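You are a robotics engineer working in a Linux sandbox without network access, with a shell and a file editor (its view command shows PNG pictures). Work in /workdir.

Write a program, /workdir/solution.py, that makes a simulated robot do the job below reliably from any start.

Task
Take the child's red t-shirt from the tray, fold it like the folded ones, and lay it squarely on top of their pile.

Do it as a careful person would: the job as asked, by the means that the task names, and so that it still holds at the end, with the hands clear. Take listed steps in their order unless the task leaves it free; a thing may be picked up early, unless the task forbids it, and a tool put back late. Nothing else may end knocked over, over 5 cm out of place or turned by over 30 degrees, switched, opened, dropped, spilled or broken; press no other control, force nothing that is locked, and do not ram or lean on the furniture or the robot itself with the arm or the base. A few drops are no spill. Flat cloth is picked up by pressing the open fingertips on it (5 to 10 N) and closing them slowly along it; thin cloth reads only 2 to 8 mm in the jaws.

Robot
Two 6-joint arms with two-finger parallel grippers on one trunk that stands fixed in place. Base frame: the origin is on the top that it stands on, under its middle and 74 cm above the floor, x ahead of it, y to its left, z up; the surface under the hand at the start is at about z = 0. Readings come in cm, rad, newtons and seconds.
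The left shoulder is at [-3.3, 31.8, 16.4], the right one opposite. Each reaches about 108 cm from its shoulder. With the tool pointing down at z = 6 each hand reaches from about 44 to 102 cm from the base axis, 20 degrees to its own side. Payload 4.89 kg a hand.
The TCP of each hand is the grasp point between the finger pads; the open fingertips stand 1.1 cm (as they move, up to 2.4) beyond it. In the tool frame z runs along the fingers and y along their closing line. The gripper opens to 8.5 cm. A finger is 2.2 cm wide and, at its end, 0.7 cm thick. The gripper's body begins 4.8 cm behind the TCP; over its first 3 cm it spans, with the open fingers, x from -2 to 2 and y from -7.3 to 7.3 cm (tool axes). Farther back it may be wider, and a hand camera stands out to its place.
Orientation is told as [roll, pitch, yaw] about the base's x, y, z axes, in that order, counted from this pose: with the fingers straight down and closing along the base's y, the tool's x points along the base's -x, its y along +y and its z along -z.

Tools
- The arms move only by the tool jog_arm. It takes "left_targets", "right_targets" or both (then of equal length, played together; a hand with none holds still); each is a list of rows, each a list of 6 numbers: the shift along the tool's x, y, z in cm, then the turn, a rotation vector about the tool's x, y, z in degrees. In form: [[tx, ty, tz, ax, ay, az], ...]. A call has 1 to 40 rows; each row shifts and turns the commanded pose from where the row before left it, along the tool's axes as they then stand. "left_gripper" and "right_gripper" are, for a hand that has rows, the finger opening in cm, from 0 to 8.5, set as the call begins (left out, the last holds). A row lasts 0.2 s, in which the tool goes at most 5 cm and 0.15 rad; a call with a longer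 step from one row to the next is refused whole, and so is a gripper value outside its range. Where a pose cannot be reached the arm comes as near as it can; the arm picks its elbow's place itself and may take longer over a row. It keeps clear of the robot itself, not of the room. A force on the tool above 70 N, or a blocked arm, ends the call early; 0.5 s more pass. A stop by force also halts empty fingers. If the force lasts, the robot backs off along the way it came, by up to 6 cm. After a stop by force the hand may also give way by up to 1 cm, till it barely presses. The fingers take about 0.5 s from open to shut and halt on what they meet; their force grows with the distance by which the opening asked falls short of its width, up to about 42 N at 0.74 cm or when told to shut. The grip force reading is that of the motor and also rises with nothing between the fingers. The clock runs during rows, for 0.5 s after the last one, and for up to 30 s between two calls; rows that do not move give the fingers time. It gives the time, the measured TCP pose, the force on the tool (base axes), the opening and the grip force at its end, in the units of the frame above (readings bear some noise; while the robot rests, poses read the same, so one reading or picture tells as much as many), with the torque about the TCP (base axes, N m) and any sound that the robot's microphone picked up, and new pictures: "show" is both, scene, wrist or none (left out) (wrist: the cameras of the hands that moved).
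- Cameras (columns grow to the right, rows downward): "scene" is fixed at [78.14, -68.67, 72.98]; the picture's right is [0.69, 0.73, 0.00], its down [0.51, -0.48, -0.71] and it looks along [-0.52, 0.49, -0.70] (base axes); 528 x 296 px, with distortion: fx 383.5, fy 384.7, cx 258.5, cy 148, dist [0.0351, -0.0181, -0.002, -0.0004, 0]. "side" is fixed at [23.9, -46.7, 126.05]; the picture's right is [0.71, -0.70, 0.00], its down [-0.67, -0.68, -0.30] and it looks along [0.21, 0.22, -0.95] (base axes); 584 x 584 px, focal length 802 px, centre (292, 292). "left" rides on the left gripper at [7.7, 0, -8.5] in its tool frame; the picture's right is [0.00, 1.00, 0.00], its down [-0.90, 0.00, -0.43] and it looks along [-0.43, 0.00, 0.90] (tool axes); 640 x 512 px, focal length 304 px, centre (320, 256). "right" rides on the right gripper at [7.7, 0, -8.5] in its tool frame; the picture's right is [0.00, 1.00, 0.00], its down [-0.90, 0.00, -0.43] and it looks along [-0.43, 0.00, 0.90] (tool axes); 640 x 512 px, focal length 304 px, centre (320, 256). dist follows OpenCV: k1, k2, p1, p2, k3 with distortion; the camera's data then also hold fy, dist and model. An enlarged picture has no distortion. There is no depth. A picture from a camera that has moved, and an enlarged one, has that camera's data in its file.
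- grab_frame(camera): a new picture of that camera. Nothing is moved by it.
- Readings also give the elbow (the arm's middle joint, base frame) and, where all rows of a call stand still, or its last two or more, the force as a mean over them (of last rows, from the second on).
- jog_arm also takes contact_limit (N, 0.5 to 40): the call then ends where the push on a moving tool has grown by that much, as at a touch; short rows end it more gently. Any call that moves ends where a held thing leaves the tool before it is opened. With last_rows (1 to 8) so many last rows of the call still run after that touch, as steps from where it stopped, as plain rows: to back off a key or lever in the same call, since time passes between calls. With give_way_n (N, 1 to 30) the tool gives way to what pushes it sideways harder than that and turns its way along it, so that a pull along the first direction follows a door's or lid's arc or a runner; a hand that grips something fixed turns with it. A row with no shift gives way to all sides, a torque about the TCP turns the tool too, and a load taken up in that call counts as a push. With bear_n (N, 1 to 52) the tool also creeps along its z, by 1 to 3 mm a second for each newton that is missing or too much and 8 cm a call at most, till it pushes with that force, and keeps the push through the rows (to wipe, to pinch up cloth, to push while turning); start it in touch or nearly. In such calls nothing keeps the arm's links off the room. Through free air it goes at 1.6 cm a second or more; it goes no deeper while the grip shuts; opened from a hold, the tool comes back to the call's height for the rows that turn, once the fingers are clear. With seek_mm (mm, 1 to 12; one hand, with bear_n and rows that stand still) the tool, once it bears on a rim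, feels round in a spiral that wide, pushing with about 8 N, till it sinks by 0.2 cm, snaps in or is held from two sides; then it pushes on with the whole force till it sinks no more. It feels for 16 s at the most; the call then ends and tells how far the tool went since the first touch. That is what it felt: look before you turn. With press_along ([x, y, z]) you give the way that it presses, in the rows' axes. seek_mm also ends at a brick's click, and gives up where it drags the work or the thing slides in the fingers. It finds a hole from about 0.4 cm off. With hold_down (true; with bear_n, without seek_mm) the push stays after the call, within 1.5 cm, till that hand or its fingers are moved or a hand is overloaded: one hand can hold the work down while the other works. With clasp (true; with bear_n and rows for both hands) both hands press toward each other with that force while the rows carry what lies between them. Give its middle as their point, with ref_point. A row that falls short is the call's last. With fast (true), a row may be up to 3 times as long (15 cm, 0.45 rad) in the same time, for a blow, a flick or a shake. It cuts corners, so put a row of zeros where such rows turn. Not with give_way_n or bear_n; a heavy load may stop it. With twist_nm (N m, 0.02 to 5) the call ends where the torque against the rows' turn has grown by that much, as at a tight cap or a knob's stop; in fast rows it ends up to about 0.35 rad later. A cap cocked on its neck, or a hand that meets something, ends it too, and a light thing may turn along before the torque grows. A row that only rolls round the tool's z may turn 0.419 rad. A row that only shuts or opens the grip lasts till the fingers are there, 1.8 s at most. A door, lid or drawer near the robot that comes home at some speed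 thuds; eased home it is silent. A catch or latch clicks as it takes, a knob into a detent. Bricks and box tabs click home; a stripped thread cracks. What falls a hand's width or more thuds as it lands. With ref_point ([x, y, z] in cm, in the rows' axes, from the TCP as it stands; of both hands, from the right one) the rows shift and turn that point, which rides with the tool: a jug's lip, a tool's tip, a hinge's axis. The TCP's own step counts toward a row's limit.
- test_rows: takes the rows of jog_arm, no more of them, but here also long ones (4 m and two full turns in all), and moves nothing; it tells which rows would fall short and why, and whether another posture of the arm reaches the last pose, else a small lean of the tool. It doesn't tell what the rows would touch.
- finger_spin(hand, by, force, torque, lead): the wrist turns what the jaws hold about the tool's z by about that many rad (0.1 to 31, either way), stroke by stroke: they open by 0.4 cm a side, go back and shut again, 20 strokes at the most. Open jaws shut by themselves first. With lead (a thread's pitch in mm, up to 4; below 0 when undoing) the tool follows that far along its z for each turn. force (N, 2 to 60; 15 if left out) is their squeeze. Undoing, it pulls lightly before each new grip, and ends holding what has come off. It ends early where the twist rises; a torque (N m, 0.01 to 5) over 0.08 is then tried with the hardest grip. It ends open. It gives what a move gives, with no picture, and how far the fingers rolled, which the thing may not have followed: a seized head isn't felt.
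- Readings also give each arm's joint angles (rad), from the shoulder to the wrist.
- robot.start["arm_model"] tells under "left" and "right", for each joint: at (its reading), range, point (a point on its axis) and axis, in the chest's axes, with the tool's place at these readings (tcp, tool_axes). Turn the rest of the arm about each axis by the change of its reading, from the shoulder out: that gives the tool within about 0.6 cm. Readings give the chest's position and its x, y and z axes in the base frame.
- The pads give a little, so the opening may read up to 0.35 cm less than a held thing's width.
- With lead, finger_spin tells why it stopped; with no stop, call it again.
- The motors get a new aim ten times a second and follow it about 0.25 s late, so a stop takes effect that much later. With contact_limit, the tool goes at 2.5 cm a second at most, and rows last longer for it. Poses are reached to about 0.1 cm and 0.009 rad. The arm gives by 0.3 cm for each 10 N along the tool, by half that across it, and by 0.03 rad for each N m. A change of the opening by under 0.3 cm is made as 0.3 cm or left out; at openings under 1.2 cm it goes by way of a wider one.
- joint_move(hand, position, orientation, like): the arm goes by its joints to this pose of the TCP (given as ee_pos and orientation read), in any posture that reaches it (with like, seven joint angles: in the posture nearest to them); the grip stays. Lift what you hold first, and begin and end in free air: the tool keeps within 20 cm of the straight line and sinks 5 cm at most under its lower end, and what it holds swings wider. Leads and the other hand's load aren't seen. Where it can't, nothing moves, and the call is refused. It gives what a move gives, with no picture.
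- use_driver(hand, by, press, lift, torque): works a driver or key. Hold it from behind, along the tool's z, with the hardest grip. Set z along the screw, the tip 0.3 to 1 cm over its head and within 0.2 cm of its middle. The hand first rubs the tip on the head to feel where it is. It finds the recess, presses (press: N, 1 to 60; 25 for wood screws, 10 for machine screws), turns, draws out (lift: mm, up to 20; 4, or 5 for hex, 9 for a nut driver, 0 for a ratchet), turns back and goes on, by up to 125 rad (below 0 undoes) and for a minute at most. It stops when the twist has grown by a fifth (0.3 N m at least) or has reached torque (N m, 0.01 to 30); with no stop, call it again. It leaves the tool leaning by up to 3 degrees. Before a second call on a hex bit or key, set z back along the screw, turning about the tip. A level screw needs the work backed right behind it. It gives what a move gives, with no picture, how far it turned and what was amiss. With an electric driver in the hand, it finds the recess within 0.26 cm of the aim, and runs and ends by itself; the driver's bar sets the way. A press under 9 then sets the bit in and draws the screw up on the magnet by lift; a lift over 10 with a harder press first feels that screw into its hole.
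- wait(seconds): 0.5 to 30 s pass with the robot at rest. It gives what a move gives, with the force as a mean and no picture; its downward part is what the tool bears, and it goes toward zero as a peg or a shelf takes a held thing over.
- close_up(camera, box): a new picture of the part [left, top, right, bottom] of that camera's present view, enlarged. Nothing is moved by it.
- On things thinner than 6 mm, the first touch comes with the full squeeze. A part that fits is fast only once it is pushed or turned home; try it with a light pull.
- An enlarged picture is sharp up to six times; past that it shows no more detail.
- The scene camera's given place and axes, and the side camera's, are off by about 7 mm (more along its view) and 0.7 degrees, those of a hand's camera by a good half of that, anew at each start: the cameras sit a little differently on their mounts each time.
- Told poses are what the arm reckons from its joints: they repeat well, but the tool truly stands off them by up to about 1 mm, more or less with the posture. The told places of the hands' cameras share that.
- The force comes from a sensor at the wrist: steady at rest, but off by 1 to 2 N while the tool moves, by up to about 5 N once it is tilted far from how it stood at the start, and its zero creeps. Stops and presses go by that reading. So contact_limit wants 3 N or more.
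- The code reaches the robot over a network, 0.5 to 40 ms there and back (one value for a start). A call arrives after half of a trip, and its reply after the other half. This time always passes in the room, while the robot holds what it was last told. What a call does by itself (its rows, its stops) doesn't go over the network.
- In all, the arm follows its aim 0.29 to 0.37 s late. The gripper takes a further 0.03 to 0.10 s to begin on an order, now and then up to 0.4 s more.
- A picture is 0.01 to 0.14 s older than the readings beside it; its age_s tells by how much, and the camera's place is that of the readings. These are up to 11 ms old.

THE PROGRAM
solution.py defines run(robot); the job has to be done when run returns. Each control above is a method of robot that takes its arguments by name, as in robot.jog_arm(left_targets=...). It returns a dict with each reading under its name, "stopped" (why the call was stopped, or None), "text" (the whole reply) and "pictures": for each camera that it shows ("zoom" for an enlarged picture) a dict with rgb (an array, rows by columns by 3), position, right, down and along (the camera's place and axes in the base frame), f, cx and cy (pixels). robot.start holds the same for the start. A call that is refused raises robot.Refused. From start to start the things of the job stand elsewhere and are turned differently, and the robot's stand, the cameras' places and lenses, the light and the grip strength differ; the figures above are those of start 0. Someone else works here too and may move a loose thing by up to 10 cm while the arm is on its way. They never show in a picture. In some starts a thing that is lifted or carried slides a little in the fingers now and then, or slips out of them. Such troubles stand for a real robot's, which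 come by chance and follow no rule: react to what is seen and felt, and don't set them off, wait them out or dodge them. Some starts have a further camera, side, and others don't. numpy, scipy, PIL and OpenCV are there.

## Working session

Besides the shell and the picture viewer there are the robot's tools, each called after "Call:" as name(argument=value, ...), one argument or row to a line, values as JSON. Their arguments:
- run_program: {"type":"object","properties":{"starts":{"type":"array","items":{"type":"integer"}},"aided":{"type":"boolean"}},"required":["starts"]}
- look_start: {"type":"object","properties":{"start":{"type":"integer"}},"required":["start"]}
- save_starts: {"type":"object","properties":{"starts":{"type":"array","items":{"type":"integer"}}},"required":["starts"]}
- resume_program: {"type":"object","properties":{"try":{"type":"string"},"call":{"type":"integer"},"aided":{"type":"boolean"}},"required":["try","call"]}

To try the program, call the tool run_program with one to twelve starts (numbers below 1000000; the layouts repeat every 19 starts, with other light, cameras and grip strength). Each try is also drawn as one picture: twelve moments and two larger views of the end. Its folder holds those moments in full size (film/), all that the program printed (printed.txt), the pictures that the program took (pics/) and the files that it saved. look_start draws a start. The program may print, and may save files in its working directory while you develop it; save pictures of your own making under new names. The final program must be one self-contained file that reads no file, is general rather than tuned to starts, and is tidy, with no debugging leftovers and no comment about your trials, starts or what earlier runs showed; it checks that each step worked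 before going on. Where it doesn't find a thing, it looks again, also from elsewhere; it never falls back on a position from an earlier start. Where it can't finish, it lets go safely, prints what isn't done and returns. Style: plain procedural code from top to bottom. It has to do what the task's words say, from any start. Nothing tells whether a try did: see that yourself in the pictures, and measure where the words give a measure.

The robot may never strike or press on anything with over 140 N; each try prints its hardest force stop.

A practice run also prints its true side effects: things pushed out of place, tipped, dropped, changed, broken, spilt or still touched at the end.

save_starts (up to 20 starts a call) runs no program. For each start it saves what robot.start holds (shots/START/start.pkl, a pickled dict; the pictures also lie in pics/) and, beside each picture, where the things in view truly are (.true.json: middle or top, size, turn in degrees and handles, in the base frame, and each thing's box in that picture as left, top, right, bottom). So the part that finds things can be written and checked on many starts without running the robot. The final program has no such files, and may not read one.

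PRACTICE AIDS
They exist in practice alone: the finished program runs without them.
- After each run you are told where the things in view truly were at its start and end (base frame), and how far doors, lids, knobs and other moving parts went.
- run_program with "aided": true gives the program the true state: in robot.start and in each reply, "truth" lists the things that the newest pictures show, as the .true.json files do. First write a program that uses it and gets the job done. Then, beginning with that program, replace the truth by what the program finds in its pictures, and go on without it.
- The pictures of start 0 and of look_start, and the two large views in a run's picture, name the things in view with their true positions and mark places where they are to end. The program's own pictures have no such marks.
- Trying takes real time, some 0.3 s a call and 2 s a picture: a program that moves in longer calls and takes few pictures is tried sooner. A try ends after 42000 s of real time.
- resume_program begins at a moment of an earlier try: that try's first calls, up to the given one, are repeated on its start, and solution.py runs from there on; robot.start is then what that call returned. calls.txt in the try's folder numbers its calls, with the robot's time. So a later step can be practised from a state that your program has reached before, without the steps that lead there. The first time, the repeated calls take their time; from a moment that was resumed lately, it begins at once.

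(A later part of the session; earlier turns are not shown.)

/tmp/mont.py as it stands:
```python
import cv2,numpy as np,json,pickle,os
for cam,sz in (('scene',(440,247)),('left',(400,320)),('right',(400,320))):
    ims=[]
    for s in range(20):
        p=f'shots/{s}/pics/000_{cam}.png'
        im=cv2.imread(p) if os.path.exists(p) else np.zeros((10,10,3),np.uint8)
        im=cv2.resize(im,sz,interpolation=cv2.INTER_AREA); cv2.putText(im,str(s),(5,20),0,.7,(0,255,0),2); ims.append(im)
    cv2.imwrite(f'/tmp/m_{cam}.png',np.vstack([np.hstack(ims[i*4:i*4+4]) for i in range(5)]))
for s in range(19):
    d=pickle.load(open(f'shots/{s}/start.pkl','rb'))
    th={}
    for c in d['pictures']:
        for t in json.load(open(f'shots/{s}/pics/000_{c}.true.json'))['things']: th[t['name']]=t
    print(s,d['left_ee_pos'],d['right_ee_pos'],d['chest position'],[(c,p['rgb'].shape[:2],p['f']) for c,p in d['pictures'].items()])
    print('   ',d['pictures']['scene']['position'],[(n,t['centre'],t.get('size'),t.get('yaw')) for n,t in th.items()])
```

View /tmp/m.png

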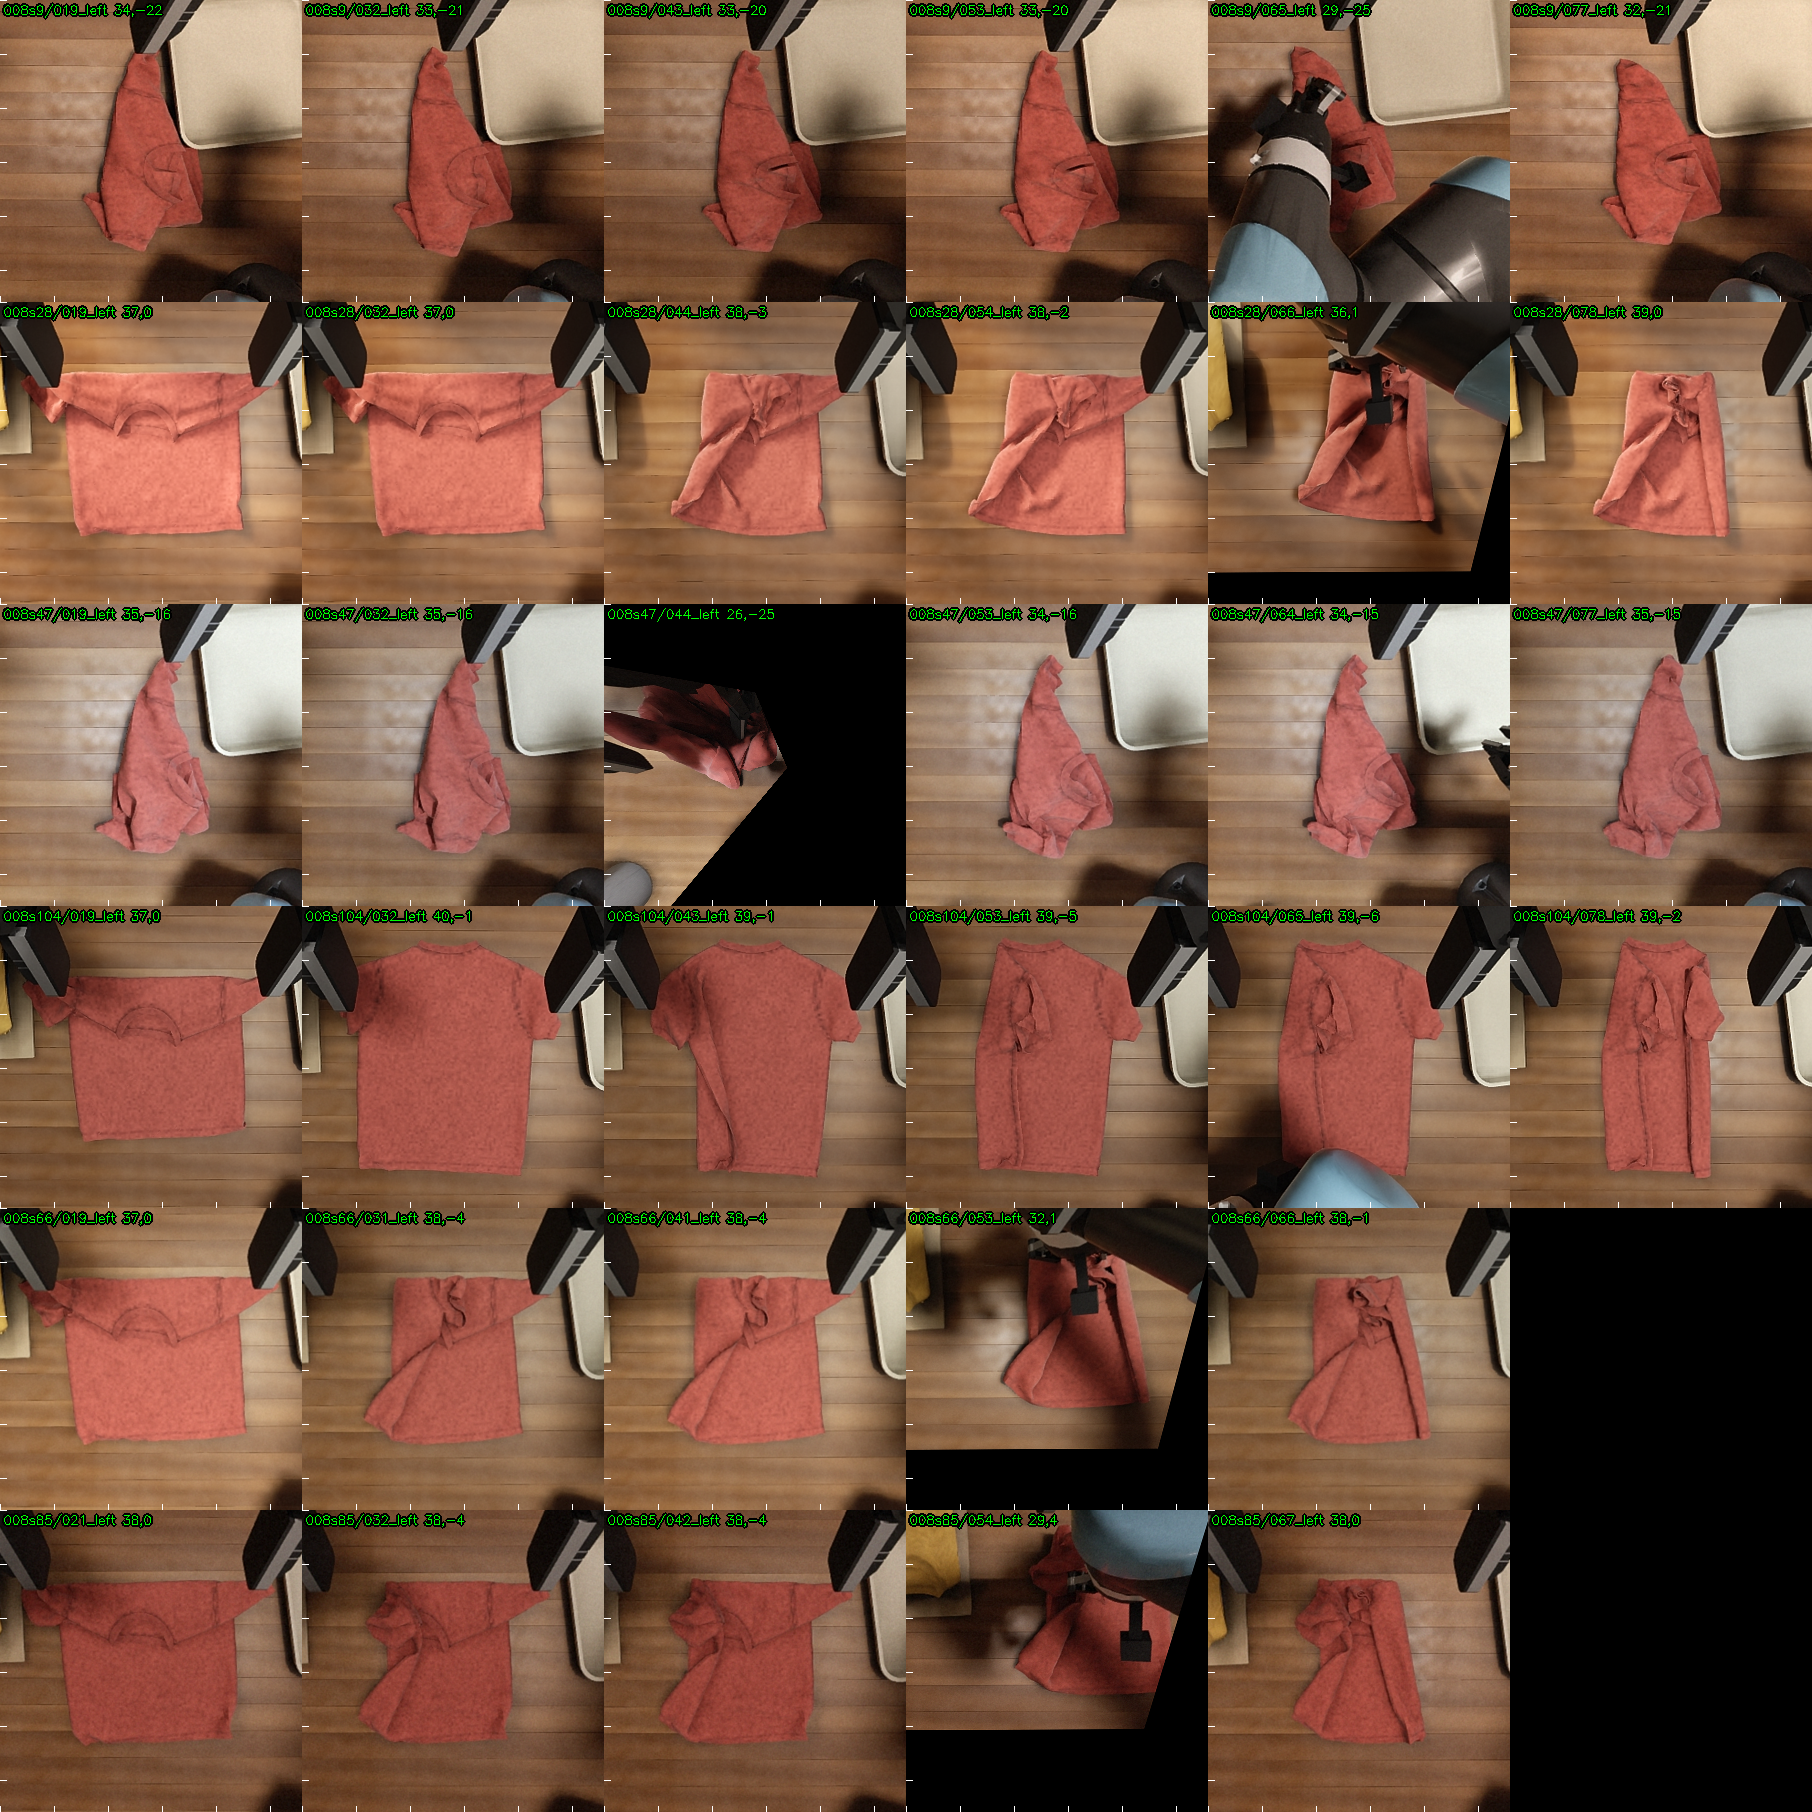

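```bash
cd /workdir && ls runs && cat dev/lib0.py
```

```text
002_start0
002_start2
003_start2
004_start0
005_start11
005_start13
005_start14
005_start16
005_start18
005_start2
005_start3
005_start5
005_start6
005_start7
005_start8
006_start2
006_start28
006_start47
006_start66
006_start85
006_start9
007_start2
007_start21
007_start59
007_start78
008_start104
008_start28
008_start47
008_start66
008_start85
008_start9
import numpy as np, cv2, time, pickle
from scipy.spatial.transform import Rotation as Rot
R0=np.diag([-1.,1,-1])
S={}
def init(robot):
    S['robot']=robot; S['r']=robot.start
def note(r):
    if 'left_ee_pos' in r: S['r']=r
    return r
def pose(h):
    r=S['r']; return np.array(r[h+'_ee_pos'],float), Rot.from_euler('xyz',r[h+'_orientation']).as_matrix()@R0
def rpy(R): return Rot.from_matrix(R@R0.T).as_euler('xyz').tolist()
def down(yaw=0,pitch=0,roll=0):
    return Rot.from_euler('xyz',[roll,pitch,yaw],degrees=True).as_matrix()@R0
def camdown(yaw): return down(yaw,25.4)
def rows_of(h,poses):
    p,R=pose(h); out=[]
    for q,Q in poses:
        out.append(np.r_[R.T@(q-p),np.degrees(Rot.from_matrix(R.T@Q).as_rotvec())].tolist()); p,R=q,Q
    return out
def line(a,b,n):
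    w=Rot.from_matrix(a[1].T@b[1]).as_rotvec()
    return [(a[0]+(b[0]-a[0])*k/n,a[1]@Rot.from_rotvec(w*k/n).as_matrix()) for k in range(1,n+1)]
def need(a,b,step):
    return max(1,int(np.ceil(max(np.linalg.norm(b[0]-a[0])/step,Rot.from_matrix(a[1].T@b[1]).magnitude()/.145))))
def go(step=4.5,grip=None,**kw):
    ways={h:kw.pop(h) for h in ('left','right') if h in kw}
    ways={h:(w if isinstance(w,list) else [w]) for h,w in ways.items()}
    cur={h:pose(h) for h in ways}; P={h:[] for h in ways}
    for i in range(len(next(iter(ways.values())))):
        nxt={h:(np.array(w[i][0],float),cur[h][1] if w[i][1] is None else w[i][1]) for h,w in ways.items()}
        n=max(need(cur[h],nxt[h],step) for h in ways)
        for h in ways: P[h]+=line(cur[h],nxt[h],n)
        cur=nxt
    return play(P,grip,**kw)
def play(P,grip=None,**kw):
    rows={h:rows_of(h,p) for h,p in P.items()}
    n=len(next(iter(rows.values())))
    for i in range(0,n,40):
        a={h+'_targets':r[i:i+40] for h,r in rows.items()}
        if grip is not None: a.update({h+'_gripper':grip for h in rows})
        r=note(S['robot'].jog_arm(**a,**kw))
        if r['stopped']: print('stopped',r['stopped']); break
    for h in P:
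        e=np.linalg.norm(pose(h)[0]-P[h][-1][0])
        if e>1 and not kw.get('contact_limit'): print('short',h,round(e,1),[l for l in r['text'].split('\n') if 'short' in l])
    return r
def jm(h,p,R,like=None):
    a=dict(like=list(like)) if like is not None else {}
    try: return note(S['robot'].joint_move(hand=h,position=list(map(float,p)),orientation=rpy(R),**a))
    except S['robot'].Refused as e: print('refused',h,p,e)
def grab(c):
    r=S['robot'].grab_frame(camera=c); S['truth']=r.get('truth'); return r['pictures'][c]
def arc(h,az,rad,z,rel=None,pitch=0,n=None):
    b=np.array([6,42 if h=='left' else -42,0.]); p,R=pose(h); d=p-b
    a0=np.degrees(np.arctan2(d[1],d[0])); r0=np.hypot(*d[:2])
    e=Rot.from_matrix(R@R0.T).as_euler('xyz',degrees=True)
    rel0=(e[2]-a0+180)%360-180
    rel=rel0 if rel is None else rel
    n=n or max(2,int(abs(az-a0)/10))
    out=[]
    for k in range(1,n+1):
        t=k/n; a=a0+(az-a0)*t; r=r0+(rad-r0)*t
        out.append((b+[r*np.cos(np.radians(a)),r*np.sin(np.radians(a)),p[2]+(z-p[2])*t],down(a+rel0+(rel-rel0)*t,e[1]+(pitch-e[1])*t)))
    return out
def look(h,xy,height,yaw=0):
    R=camdown(yaw); c=np.r_[xy[0],xy[1],height]
    return c-R@np.array([7.7,0,-8.5]),R
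def zoom(c,box):
    r=S['robot'].close_up(camera=c,box=box); return r['pictures']['zoom']
def shirt():
    t=S['r'].get('truth') or []
    for x in t:
        if 'red' in x['name']: return x
def still(hs,n=3,grip=None,**kw):
    a={h+'_targets':[[0]*6]*n for h in hs}
    if grip is not None: a.update({h+'_gripper':grip for h in hs})
    return note(S['robot'].jog_arm(**a,**kw))
def say(*hs):
    r=S['r']; print(r['time_s'],*[(h[0],r[h+'_ee_pos'],r[h+'_opening'],r[h+'_finger_force'],r[h+'_force']) for h in hs],round(time.time()-S.setdefault('t0',time.time())))
import os
def startno(): return int(os.getcwd().split('start')[-1].split('_')[0])
def thing(n,r=None):
    for x in (r or S['robot'].start)['truth']:
        if n in x['name']: return x
def pinch(opening=4.,force=6,**at):
    hs=list(at)
    go(**{h:(np.array(p)+[0,0,14],R) for h,(p,R) in at.items()},grip=opening)
    go(**{h:(np.array(p)+[0,0,2.8],R) for h,(p,R) in at.items()},step=3); say(*hs)
    still(hs,4,bear_n=force); say(*hs)
    still(hs,1,0,bear_n=force); say(*hs)
def keys():
    t=shirt()
    if t: print('  keys',t['own_corners'],t['neck'],t['lies_open'])
UP=np.array([0,0,1.])
def frame():
    """neck origin, across (towards +y side), down-the-shirt axes from the truth"""
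    t=shirt(); c=np.array(t['own_corners']); a,b=sorted(c[:2],key=lambda p:p[1])
    eu=(b-a)*[1,1,0]; eu/=np.linalg.norm(eu); ev=np.cross(UP,eu); m=(a+b)/2*[1,1,0]
    if ev@(m-t['neck'])<0: ev=-ev
    o=m-38.5*ev
    return (lambda u,v,z=0: o+u*eu+v*ev+z*UP),eu,ev
def across(d,near=0):
    """tool down, closing along d, yaw nearest to near"""
    y=np.degrees(np.arctan2(d[1],d[0]))-90
    return down((y-near+90)%180-90+near)
def lean(R,d,deg):
    """fingers point towards d by deg"""
    return Rot.from_rotvec(np.cross(d,UP)/np.linalg.norm(d)*np.radians(deg)).as_matrix()@R
def top(h='left',xy=(42,0),height=52):
    go(**{h:look(h,xy,height)},grip=8.5); keys(); grab(h); say()
def pinch2(opening=4.,force=6,**at):
    hs=list(at)
    go(**{h:[(np.array(p)+[0,0,12],R),(np.array(p)+[0,0,2.8],R)] for h,(p,R) in at.items()},grip=opening,step=4)
    still(hs,2,bear_n=force)
    still(hs,1,0,bear_n=force); say(*hs)
def release(hs,opening=3,up=10,back=0):
    still(hs,1,opening)
    go(**{h:(pose(h)[0]+up*UP-back*pose(h)[1][:,2],None) for h in hs},step=3)
def spread(w,shake=False,x0=23,x1=53):
    t=thing('tray'); a=t['yaw']-81
    def T(x,y,z=.5): return np.r_[t['centre'][:2],0]+Rot.from_euler('z',a,degrees=True).apply([x-54.5,y+38.9,z])
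    go(left=((45,-10,25),down(a+30)),right=((55,-50,25),down(a)))
    pinch2(right=(T(58.5,-47.8),down(a-75))); pinch2(left=(T(48.3,-31.3),down(a+60)))
    go(left=[((42,-15,32),down(60)),((x0+6,w-1,44),down(60)),((x0,w,42),None)],right=[((48,-42,32),down(-60)),((x0+6,1-w,44),down(-60)),((x0,-w,42),None)],step=4); say('left','right'); keys()
    if shake: note(S['robot'].jog_arm(**{h+'_targets':[[0,0,6,0,0,0],[0,0,-6,0,0,0]]*2+[[0]*6] for h in ('left','right')},fast=True)); keys()
    go(left=[((x0,w,34),None),((x1,w,4),None),((x1,min(w,20.5),3.2),None)],right=[((x0,-w,34),None),((x1,-w,4),None),((x1,-min(w,20.5),3.2),None)],step=3); say('left','right'); keys()
    release(['left','right'])
def fold(hs,picks,places,Rs,tilt=35,rise=.45,zend=3.4,opening=4,n=7):
    pinch2(opening,**{h:(p,R) for h,p,R in zip(hs,picks,Rs)}); W={}
    for h,p,q,R in zip(hs,picks,places,Rs):
        d=(q-p)*[1,1,0]; L=np.linalg.norm(d); z0=pose(h)[0][2]; W[h]=[]
        for k in range(1,n+1):
            t=(1-np.cos(np.pi*k/n))/2; Q=lean(R,-d,tilt*k/n)
            tip=p*[1,1,0]+d*t+UP*(z0-2.4+(zend-z0)*t+rise*L*np.sin(np.pi*k/n))
            W[h].append((tip-2.4*Q[:,2],Q))
    go(**W,step=2.5); say(*hs); release(hs,2.5,5,4)
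```

```bash
cd /workdir && cat solution.py && cat dev/kin.py && cat dev/ortho.py dev/mont.py
```

```text
import sys; sys.path.insert(0,'/workdir/dev')
from lib0 import *
H=['left','right']
def park(): go(right=((38,-40,30),down(0)))
def run(robot):
    init(robot); n=startno(); say()
    spread({9:22.5,47:19}.get(n,21),shake=n==85); park(); top()
    F,eu,ev=frame()
    if n in (9,104):
        Rl,Rr=(across(ev,60),across(ev,-60)) if n==9 else (across(eu),across(eu))
        u,v=(14,38) if n==9 else (15.3,37)
        go(left=(F(u,v,25),Rl),right=(F(-u,v,25),Rr))
        pinch2(left=(F(u,v),Rl),right=(F(-u,v),Rr))
        w=u-.5
        go(left=[((36,w,25),None),((58,w,46),None),((58,w,40),None),((24,w,4),None),((22,w,3),None)],right=[((36,-w,25),None),((58,-w,46),None),((58,-w,40),None),((24,-w,4),None),((22,-w,3),None)],step=3.5); say(*H); keys()
        release(H); park(); top()
    if n in (28,47):
        u,v=(13,5) if n==28 else (9.5,3.5)
        go(left=(F(u,v,25),across(ev,60)),right=(F(-u,v,25),across(ev,-60)))
        pinch2(left=(F(u,v),across(ev,60)),right=(F(-u,v),across(ev,-60)))
        w=u
        go(left=[((48,w,25),None),((24,w,44),None),((24,w,37),None),((57,w,4),None),((59,w,3),None)],right=[((48,-w,25),None),((24,-w,44),None),((24,-w,37),None),((57,-w,4),None),((59,-w,3),None)],step=3.5); say(*H); keys()
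        release(H); park(); top()
    for s in (1,-1):
        F,eu,ev=frame() if s==1 else (F,eu,ev)
        c=np.array(shirt()['own_corners'])[2:]; tip=max(c,key=lambda p:s*p@eu)*[1,1,0]
        pk=tip-s*eu*2+ev*1.0; u=(pk-F(0,0))@eu
        h='left' if s==1 else 'right'; o=H[s==1]
        go(**{o:((40,-s*38,30),down(0))})
        if n in (9,28,66):
            fold([h],[pk],[pk+2*(s*9.2-u)*eu],[across(eu)],rise=.35); top()
            if s==-1: go(left=((40,38,30),down(0)))
            fold([h],[F(s*15.3,36)],[F(s*3.1,36)],[across(eu)])
        elif n in (47,104):
            fold([h],[F(s*15.3,36)],[F(s*3.1,36)],[across(eu)]); top()
            if s==-1: go(left=((40,38,30),down(0)))
            fold([h],[pk],[pk+2*(s*9.2-u)*eu],[across(eu)],rise=.35)
        else:
            fold([h],[F(s*15.3,21)],[F(s*3.1,21)],[across(eu)]); top()
            if s==-1: go(left=((40,38,30),down(0)))
            fold([h],[pk],[pk+2*(s*9.2-u)*eu],[across(eu)],rise=.35)
        if s==-1: park()
        top()
import numpy as np
from scipy.spatial.transform import Rotation as Rot
R0=np.diag([-1.,1,-1]); UP=np.array([0,0,1.])
SIGN={'left':-1,'right':1}
BASE={'left':np.array([6,42,16.4]),'right':np.array([6,-42,16.4])}
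L1,L2,LAT,L3,L4=42.5,39.2,13.35,10.0,24.2
def wrap(a): return (a+np.pi)%(2*np.pi)-np.pi
def fk(h,q):
    q=np.asarray(q,float); s=SIGN[h]; q0,q1,_,q3,q4,q5,q6=[q[...,i,None] for i in range(7)]
    ph=s*q0; u=np.concatenate([np.cos(ph),np.sin(ph),0*ph],-1); n=s*np.cross(UP,u)
    el=BASE[h]+L1*(np.sin(q1)*u+np.cos(q1)*UP); w1=el+L2*(np.sin(q1+q3)*u+np.cos(q1+q3)*UP)
    th=q1+q3-q4; e=np.cos(th)*u-np.sin(th)*UP; d0=-np.cos(th)*UP-np.sin(th)*u
    d=np.sin(q5)*d0+np.cos(q5)*n; w2=w1+LAT*n; w3=w2+L3*e
    x=-e*np.cos(q6)+s*np.cross(d,-e)*np.sin(q6)
    return dict(u=u,n=n,el=el,w1=w1,w2=w2,w3=w3,e=e,p=w3+L4*d,R=np.stack([x,np.cross(d,x),d],-1))
def ik(h,p,R,flip=1):
    s=SIGN[h]; p=np.asarray(p,float); d=R[...,2]; w=p-L4*d-BASE[h]
    rho=np.hypot(w[...,0],w[...,1])
    with np.errstate(invalid='ignore'):
        ph=wrap(np.arctan2(w[...,1],w[...,0])-s*np.arcsin(LAT/rho))
        u=np.stack([np.cos(ph),np.sin(ph),0*ph],-1); n=s*np.cross(UP,u)
        q5=flip*np.arccos(np.clip((d*n).sum(-1),-1,1)); d0=(d-np.cos(q5)[...,None]*n)/np.sin(q5)[...,None]
        th=np.arctan2(-(d0*u).sum(-1),-d0[...,2]); e=np.cos(th)[...,None]*u-np.sin(th)[...,None]*UP
        r=(w*u).sum(-1)-L3*np.cos(th); z=w[...,2]+L3*np.sin(th)
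        q3=np.arccos((r*r+z*z-L1*L1-L2*L2)/(2*L1*L2))
        q1=np.arctan2(r,z)-np.arctan2(L2*np.sin(q3),L1+L2*np.cos(q3))
        q4=wrap(q1+q3-th-1.8)+1.8
        x=R[...,0]; q6=s*np.arctan2((np.cross(d,-e)*x).sum(-1),(-e*x).sum(-1))
    return np.stack([s*ph,q1,0*q1,q3,q4,q5,q6],-1)
LO=np.array([-2.967,-1.658,-1,.035,-1.152,-2.967,-3.054]); HI=np.array([2.967,1.955,1,2.862,4.765,2.967,3.054])
def seg_dist(P,a,b):
    ab=b-a; t=np.clip(((P-a)*ab).sum(-1)/(ab*ab).sum(-1),0,1)
    return np.linalg.norm(P-a-t[...,None]*ab,axis=-1)
def parts(h,q,opening=8.5):
    f=fk(h,q); n,el,w1,w2,w3,e,p=[f[k] for k in ('n','el','w1','w2','w3','e','p')]; x,y,d=[f['R'][...,i] for i in range(3)]
    b=BASE[h]+0*n; g=opening/2
    return dict(
     base=(b*[1,1,0],b+2*UP,7.0), shoulder=(b,b+15*n,6.2), upper=(b+13.8*n,el+13.8*n,5.4), elbow=(el+15*n,el,6.0),
     fore=(el+.7*n,w1+.7*n,4.3), w1=(w1-1*n,w2,4.2), w2=(w2-2*e,w3,4.2), w3=(w3-2*d,p-9*d,4.2),
     knuckle=(p-6.5*d-(1+g)*y,p-6.5*d+(1+g)*y,2.4), f1=(p-4*d+(g+.8)*y,p+d+(g+.2)*y,1.2), f2=(p-4*d-(g+.8)*y,p+d-(g+.2)*y,1.2),
     cam=(p-12*d+4*x,p-10*d+8.4*x,2.4))
MAST=dict(pole=(np.array([0,0,8.]),np.array([-15.5,0,80.]),1.8),foot=(np.array([0,0,0.]),np.array([0,0,4.]),5.),clamp=(np.array([-8,0,8.]),np.array([5,0,8.]),3.),head=(np.array([-15,0,80.]),np.array([-11,0,88.]),4.))
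def cap_dist(A,B):
    a,b,r=A; c,d,s=B; u=b-a; v=d-c; w=a-c
    uu,vv,uv,uw,vw=[(i*j).sum(-1) for i,j in ((u,u),(v,v),(u,v),(u,w),(v,w))]
    t=np.clip((uv*vw-vv*uw)/np.maximum(uu*vv-uv*uv,1e-9),0,1)
    k=np.clip((uv*t+vw)/vv,0,1); t=np.clip((uv*k-uw)/uu,0,1)
    return np.linalg.norm(w+t[...,None]*u-k[...,None]*v,axis=-1)-r-s
def parts(h,q,opening=8.5):
    f=fk(h,q); n,el,w1,w2,w3,e,p=[f[k] for k in ('n','el','w1','w2','w3','e','p')]; x,y,d=[f['R'][...,i] for i in range(3)]
    b=BASE[h]+0*n; g=opening/2
    return dict(
     base=(b*[1,1,0],b+UP,7.6), shoulder=(b,b+14.1*n,6.0), upper=(b+13.9*n,el+13.9*n,5.0), elbow=(el+15.7*n,el-n,6.1),
     fore=(el+.7*n,w1+.7*n,4.3), w1=(w1-1.6*n,w2,4.6), w2=(w2-2.4*e,w3,4.1), w3=(w3-2.1*d,p-9*d,4.0),
     knuckle=(p-6.5*d-(1+g)*y,p-6.5*d+(1+g)*y,2.4), f1=(p-4*d+(g+.8)*y,p+d+(g+.2)*y,.9), f2=(p-4*d-(g+.8)*y,p+d-(g+.2)*y,.9),
     cam=(p-12*d+4*x,p-10.5*d+8.2*x,1.8))
MAST=dict(pole=(np.array([.3,0,8.]),np.array([-17,0,82.]),1.8),foot=(np.array([0,0,0.]),np.array([0,0,5.]),5.4))
def clear(h,q,opening=5):
    P=parts(h,q,opening); o=[]
    for a in ['w3','knuckle','f1','f2','cam','w1','w2']:
        for b in ('base','shoulder','upper'): o.append(cap_dist(P[a],P[b])-2.2)
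    for a in list(P)[2:]:
        for b in MAST: o.append(cap_dist(P[a],MAST[b])-1.5)
    o.append(np.minimum(q-LO,HI-q)[...,[0,1,3,4,5]].min(-1)*20)
    return np.nan_to_num(np.min(o,0),nan=-9)
#!/usr/bin/env python3
# ortho.py cols px_per_cm half_cm files...: top-down crops centred on the red cloth
import sys,cv2,numpy as np,json
cols=int(sys.argv[1]); sc=float(sys.argv[2]); half=float(sys.argv[3]); ims=[]
def proj(p,P):
    d=P-np.array(p['position']); x=d@p['right'];y=d@p['down'];z=np.maximum(d@p['along'],1)
    return (x/z*p['f']+p['cx']).astype('f4'),(y/z*p.get('fy',p['f'])+p['cy']).astype('f4')
for f in sys.argv[4:]:
    N=int(2*half*sc)
    if f=='-': ims.append(np.zeros((N,N,3),'u1')); continue
    p=json.load(open(f[:-3]+'json')); im=cv2.imread(f); b,g,r=[im[...,i].astype(float) for i in range(3)]
    m=((r>1.45*g)&(g<1.25*b+4)&(r>95)).astype('u1'); m=cv2.morphologyEx(m,cv2.MORPH_OPEN,np.ones((5,5)))
    n,l,st,ce=cv2.connectedComponentsWithStats(m); 
    if n>1: k=1+st[1:,4].argmax(); u,v=st[k,0]+st[k,2]/2,st[k,1]+st[k,3]/2
    else: u,v=p['cx'],p['cy']
    ray=np.array(p['along'])+np.array(p['right'])*(u-p['cx'])/p['f']+np.array(p['down'])*(v-p['cy'])/p['f']; c=p['position']-ray*(p['position'][2]-1)/ray[2]
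    t=half-np.arange(N)/sc; P=np.stack(np.broadcast_arrays(c[0]+t[:,None],c[1]+t[None,:],.7),-1)
    o=cv2.remap(im,*proj(p,P),cv2.INTER_CUBIC)
    for k in range(0,N,int(10*sc)): cv2.line(o,(k,N-6),(k,N),(255,255,255),1); cv2.line(o,(0,k),(6,k),(255,255,255),1)
    s=f.replace('runs/','').replace('/pics','').replace('.png','').replace('_start','s').replace('/workdir/','')+' %d,%d'%(c[0],c[1])
    cv2.putText(o,s,(3,14),0,.42,(0,0,0),3);cv2.putText(o,s,(3,14),0,.42,(0,255,0),1); ims.append(o)
while len(ims)%cols: ims.append(0*ims[0])
cv2.imwrite('/tmp/m.png',np.vstack([np.hstack(ims[i:i+cols]) for i in range(0,len(ims),cols)]))
#!/usr/bin/env python3
import sys,cv2,numpy as np,glob,os
# usage: mont.py cols width files...
cols=int(sys.argv[1]); w=int(sys.argv[2]); fs=sys.argv[3:]
ims=[]
for f in fs:
    im=cv2.imread(f); s=w/im.shape[1]; im=cv2.resize(im,None,fx=s,fy=s,interpolation=cv2.INTER_AREA if s<1 else cv2.INTER_CUBIC)[:, :w]
    t=f.replace('runs/','').replace('/pics','').replace('.png','').replace('_start','s').replace('/workdir/','')
    cv2.putText(im,t[-34:],(3,14),0,.45,(0,0,0),3);cv2.putText(im,t[-34:],(3,14),0,.45,(0,255,0),1); ims.append(im)
rows=[]
for i in range(0,len(ims),cols):
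    r=ims[i:i+cols]; h=max(x.shape[0] for x in r); o=np.zeros((h,w*cols,3),np.uint8)
    for j,x in enumerate(r): o[:x.shape[0],j*w:j*w+x.shape[1]]=x
    rows.append(o)
cv2.imwrite('/tmp/m.png',np.vstack(rows))
```

```bash
cd /workdir && cat runs/008_start9/printed.txt | cut -c1-260 | head -30; echo; cat runs/008_start104/calls.txt | cut -c1-140 | head -60; ls runs/008_start104/pics; python dev/ortho.py 3 6 36 runs/008_start104/pics/*_left.png
```

```text
0.0 0
12.0 ('r', [56.34, -45.79, 3.08], 0.44, 11.7, [-1.3, 0.6, 7.5]) 187
short left 9.4 ['left hand out of reach, approached as far as the arm can: row 7 (row 7: the arm would meet the other arm; short by 0.3 cm and 0.0 rad)']
16.4 ('l', [41.87, -32.49, 11.97], 0.0, 33.3, [0.0, -0.3, 0.2]) 309
21.3 ('l', [23.08, 22.41, 42.14], 0.0, 33.3, [0.0, -0.1, -0.3]) ('r', [23.08, -22.52, 41.88], 0.44, 11.3, [0.6, -0.4, -0.6]) 406
  keys [[19.9, -17.7, 9.1], [34.7, -29.8, 0.9], [23.2, -19.3, 0.1], [22.2, -23.5, 38.1]] [20.4, -25.4, 17.5] 0.2
25.8 ('l', [52.91, 20.65, 3.11], 0.0, 33.2, [0.2, 0.0, -0.2]) ('r', [53.11, -20.46, 3.21], 0.44, 11.6, [-0.1, -0.7, 0.7]) 497
  keys [[23.5, -17.8, 1.4], [35.8, -30.1, 0.5], [25.3, -19.2, 0.1], [52.0, -21.7, 0.5]] [31.5, -25.3, 4.0] 0.32
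  keys [[23.4, -17.8, 1.4], [35.8, -30.0, 0.6], [25.3, -19.2, 0.1], [51.6, -22.7, 0.6]] [31.1, -25.4, 3.9] 0.32
32.9 533
short left 4.6 ['left hand out of reach, approached as far as the arm can: row 15 (row 15: joint 6 at its end (1 is at the shoulder); short by 0.5 cm and 0.035 rad)']
short left 24.3 ['left hand out of reach, approached as far as the arm can: row 1 (row 1: joint 6 at its end (1 is at the shoulder); short by 3.5 cm and 0.07 rad)']
short right 19.5 ['left hand out of reach, approached as far as the arm can: row 1 (row 1: joint 6 at its end (1 is at the shoulder); short by 3.5 cm and 0.07 rad)']
40.7 ('l', [22.77, -12.55, 26.28], 0.0, 31.1, [0.1, -0.3, 0.5]) ('r', [39.13, -34.55, 21.47], 0.0, 29.5, [0.2, -0.2, 0.5]) 541
48.6 ('l', [22.0, 13.36, 3.09], 0.0, 30.9, [0.0, 0.3, 0.3]) ('r', [21.88, -13.54, 3.22], 0.0, 29.6, [1.1, -0.4, 2.5]) 564
  keys [[22.5, -17.9, 1.1], [35.7, -29.6, 0.9], [24.5, -19.2, 0.1], [50.5, -21.5, 0.7]] [29.7, -25.0, 3.9] 0.32
  keys [[21.7, -19.0, 1.2], [35.7, -29.4, 0.9], [23.8, -20.0, 0.1], [49.7, -19.7, 0.7]] [29.5, -25.3, 3.8] 0.32
57.1 612
64.7 ('l', [26.01, -20.3, 3.39], 0.37, 40.6, [-0.2, -1.3, 5.6]) 714
short left 10.4 ['left hand out of reach, approached as far as the arm can: row 2 (row 2: the arm would meet the other arm; short by 1.9 cm and 0.087 rad)']
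65.8 ('l', [25.54, -20.03, 4.41], 0.37, 40.9, [0.5, -0.7, -0.6]) 742
short left 9.0 ['left hand out of reach, approached as far as the arm can: row 1 (row 1: the arm would meet the other arm; short by 3.0 cm and 0.0 rad)']
  keys [[21.7, -19.0, 1.1], [35.7, -29.4, 0.9], [23.7, -20.0, 0.1], [49.5, -20.2, 0.5]] [30.8, -25.3, 4.9] 0.32
70.6 806
short left 12.9 ['left hand out of reach, approached as far as the arm can: row 11 (row 11: the arm would meet the other arm; short by 0.9 cm and 0.017 rad)']
75.9 ('l', [18.0, -15.32, 14.66], 0.0, 30.7, [0.1, -0.4, 0.4]) 811
short left 17.2 ['left hand out of reach, approached as far as the arm can: row 1 (row 1: the arm would meet the other arm; short by 1.9 cm and 0.052 rad)']
76.8 ('l', [18.0, -15.32, 14.66], 0.0, 30.7, [0.3, -0.4, 0.4]) 812
  keys [[21.7, -19.0, 1.1], [35.7, -29.4, 0.9], [23.7, -20.0, 0.1], [49.5, -20.2, 0.5]] [30.8, -25.3, 4.9] 0.32
81.4 817

1 2.0 s jog_arm
2 5.3 s jog_arm
3 6.4 s jog_arm
4 8.5 s jog_arm
5 11.2 s jog_arm
6 12.3 s jog_arm
7 14.1 s jog_arm
8 19.0 s jog_arm
9 23.5 s jog_arm
10 24.6 s jog_arm
11 26.1 s jog_arm
12 28.5 s jog_arm
13 30.8 s jog_arm
14 30.8 s grab_frame
15 33.9 s jog_arm
16 37.1 s jog_arm
17 38.2 s jog_arm
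18 39.5 s jog_arm
19 47.2 s jog_arm
20 48.3 s jog_arm
21 49.8 s jog_arm
22 52.2 s jog_arm
23 54.7 s jog_arm
24 54.7 s grab_frame
25 55.6 s jog_arm
26 59.0 s jog_arm
27 60.0 s jog_arm
28 61.5 s jog_arm
29 65.0 s jog_arm
30 66.2 s jog_arm
31 67.5 s jog_arm
32 70.0 s jog_arm
33 70.0 s grab_frame
34 73.1 s jog_arm
35 74.2 s jog_arm
36 75.5 s jog_arm
37 79.0 s jog_arm
38 80.1 s jog_arm
39 81.4 s jog_arm
40 83.5 s jog_arm
41 83.5 s grab_frame
42 86.0 s jog_arm
43 89.1 s jog_arm
44 90.2 s jog_arm
45 91.9 s jog_arm
46 95.5 s jog_arm
47 96.5 s jog_arm
48 97.8 s jog_arm
49 101.3 s jog_arm
50 101.3 s grab_frame
51 103.8 s jog_arm
52 106.7 s jog_arm
53 107.8 s jog_arm
54 110.1 s jog_arm
55 112.4 s jog_arm
56 113.5 s jog_arm
57 114.8 s jog_arm
58 117.5 s jog_arm
59 120.2 s jog_arm
60 120.2 s grab_frame
000_left.json
000_left.png
000_right.json
000_right.png
000_scene.json
000_scene.png
000_side.json
000_side.png
019_left.json
019_left.png
032_left.json
032_left.png
043_left.json
043_left.png
053_left.json
053_left.png
065_left.json
065_left.png
078_left.json
078_left.png
```

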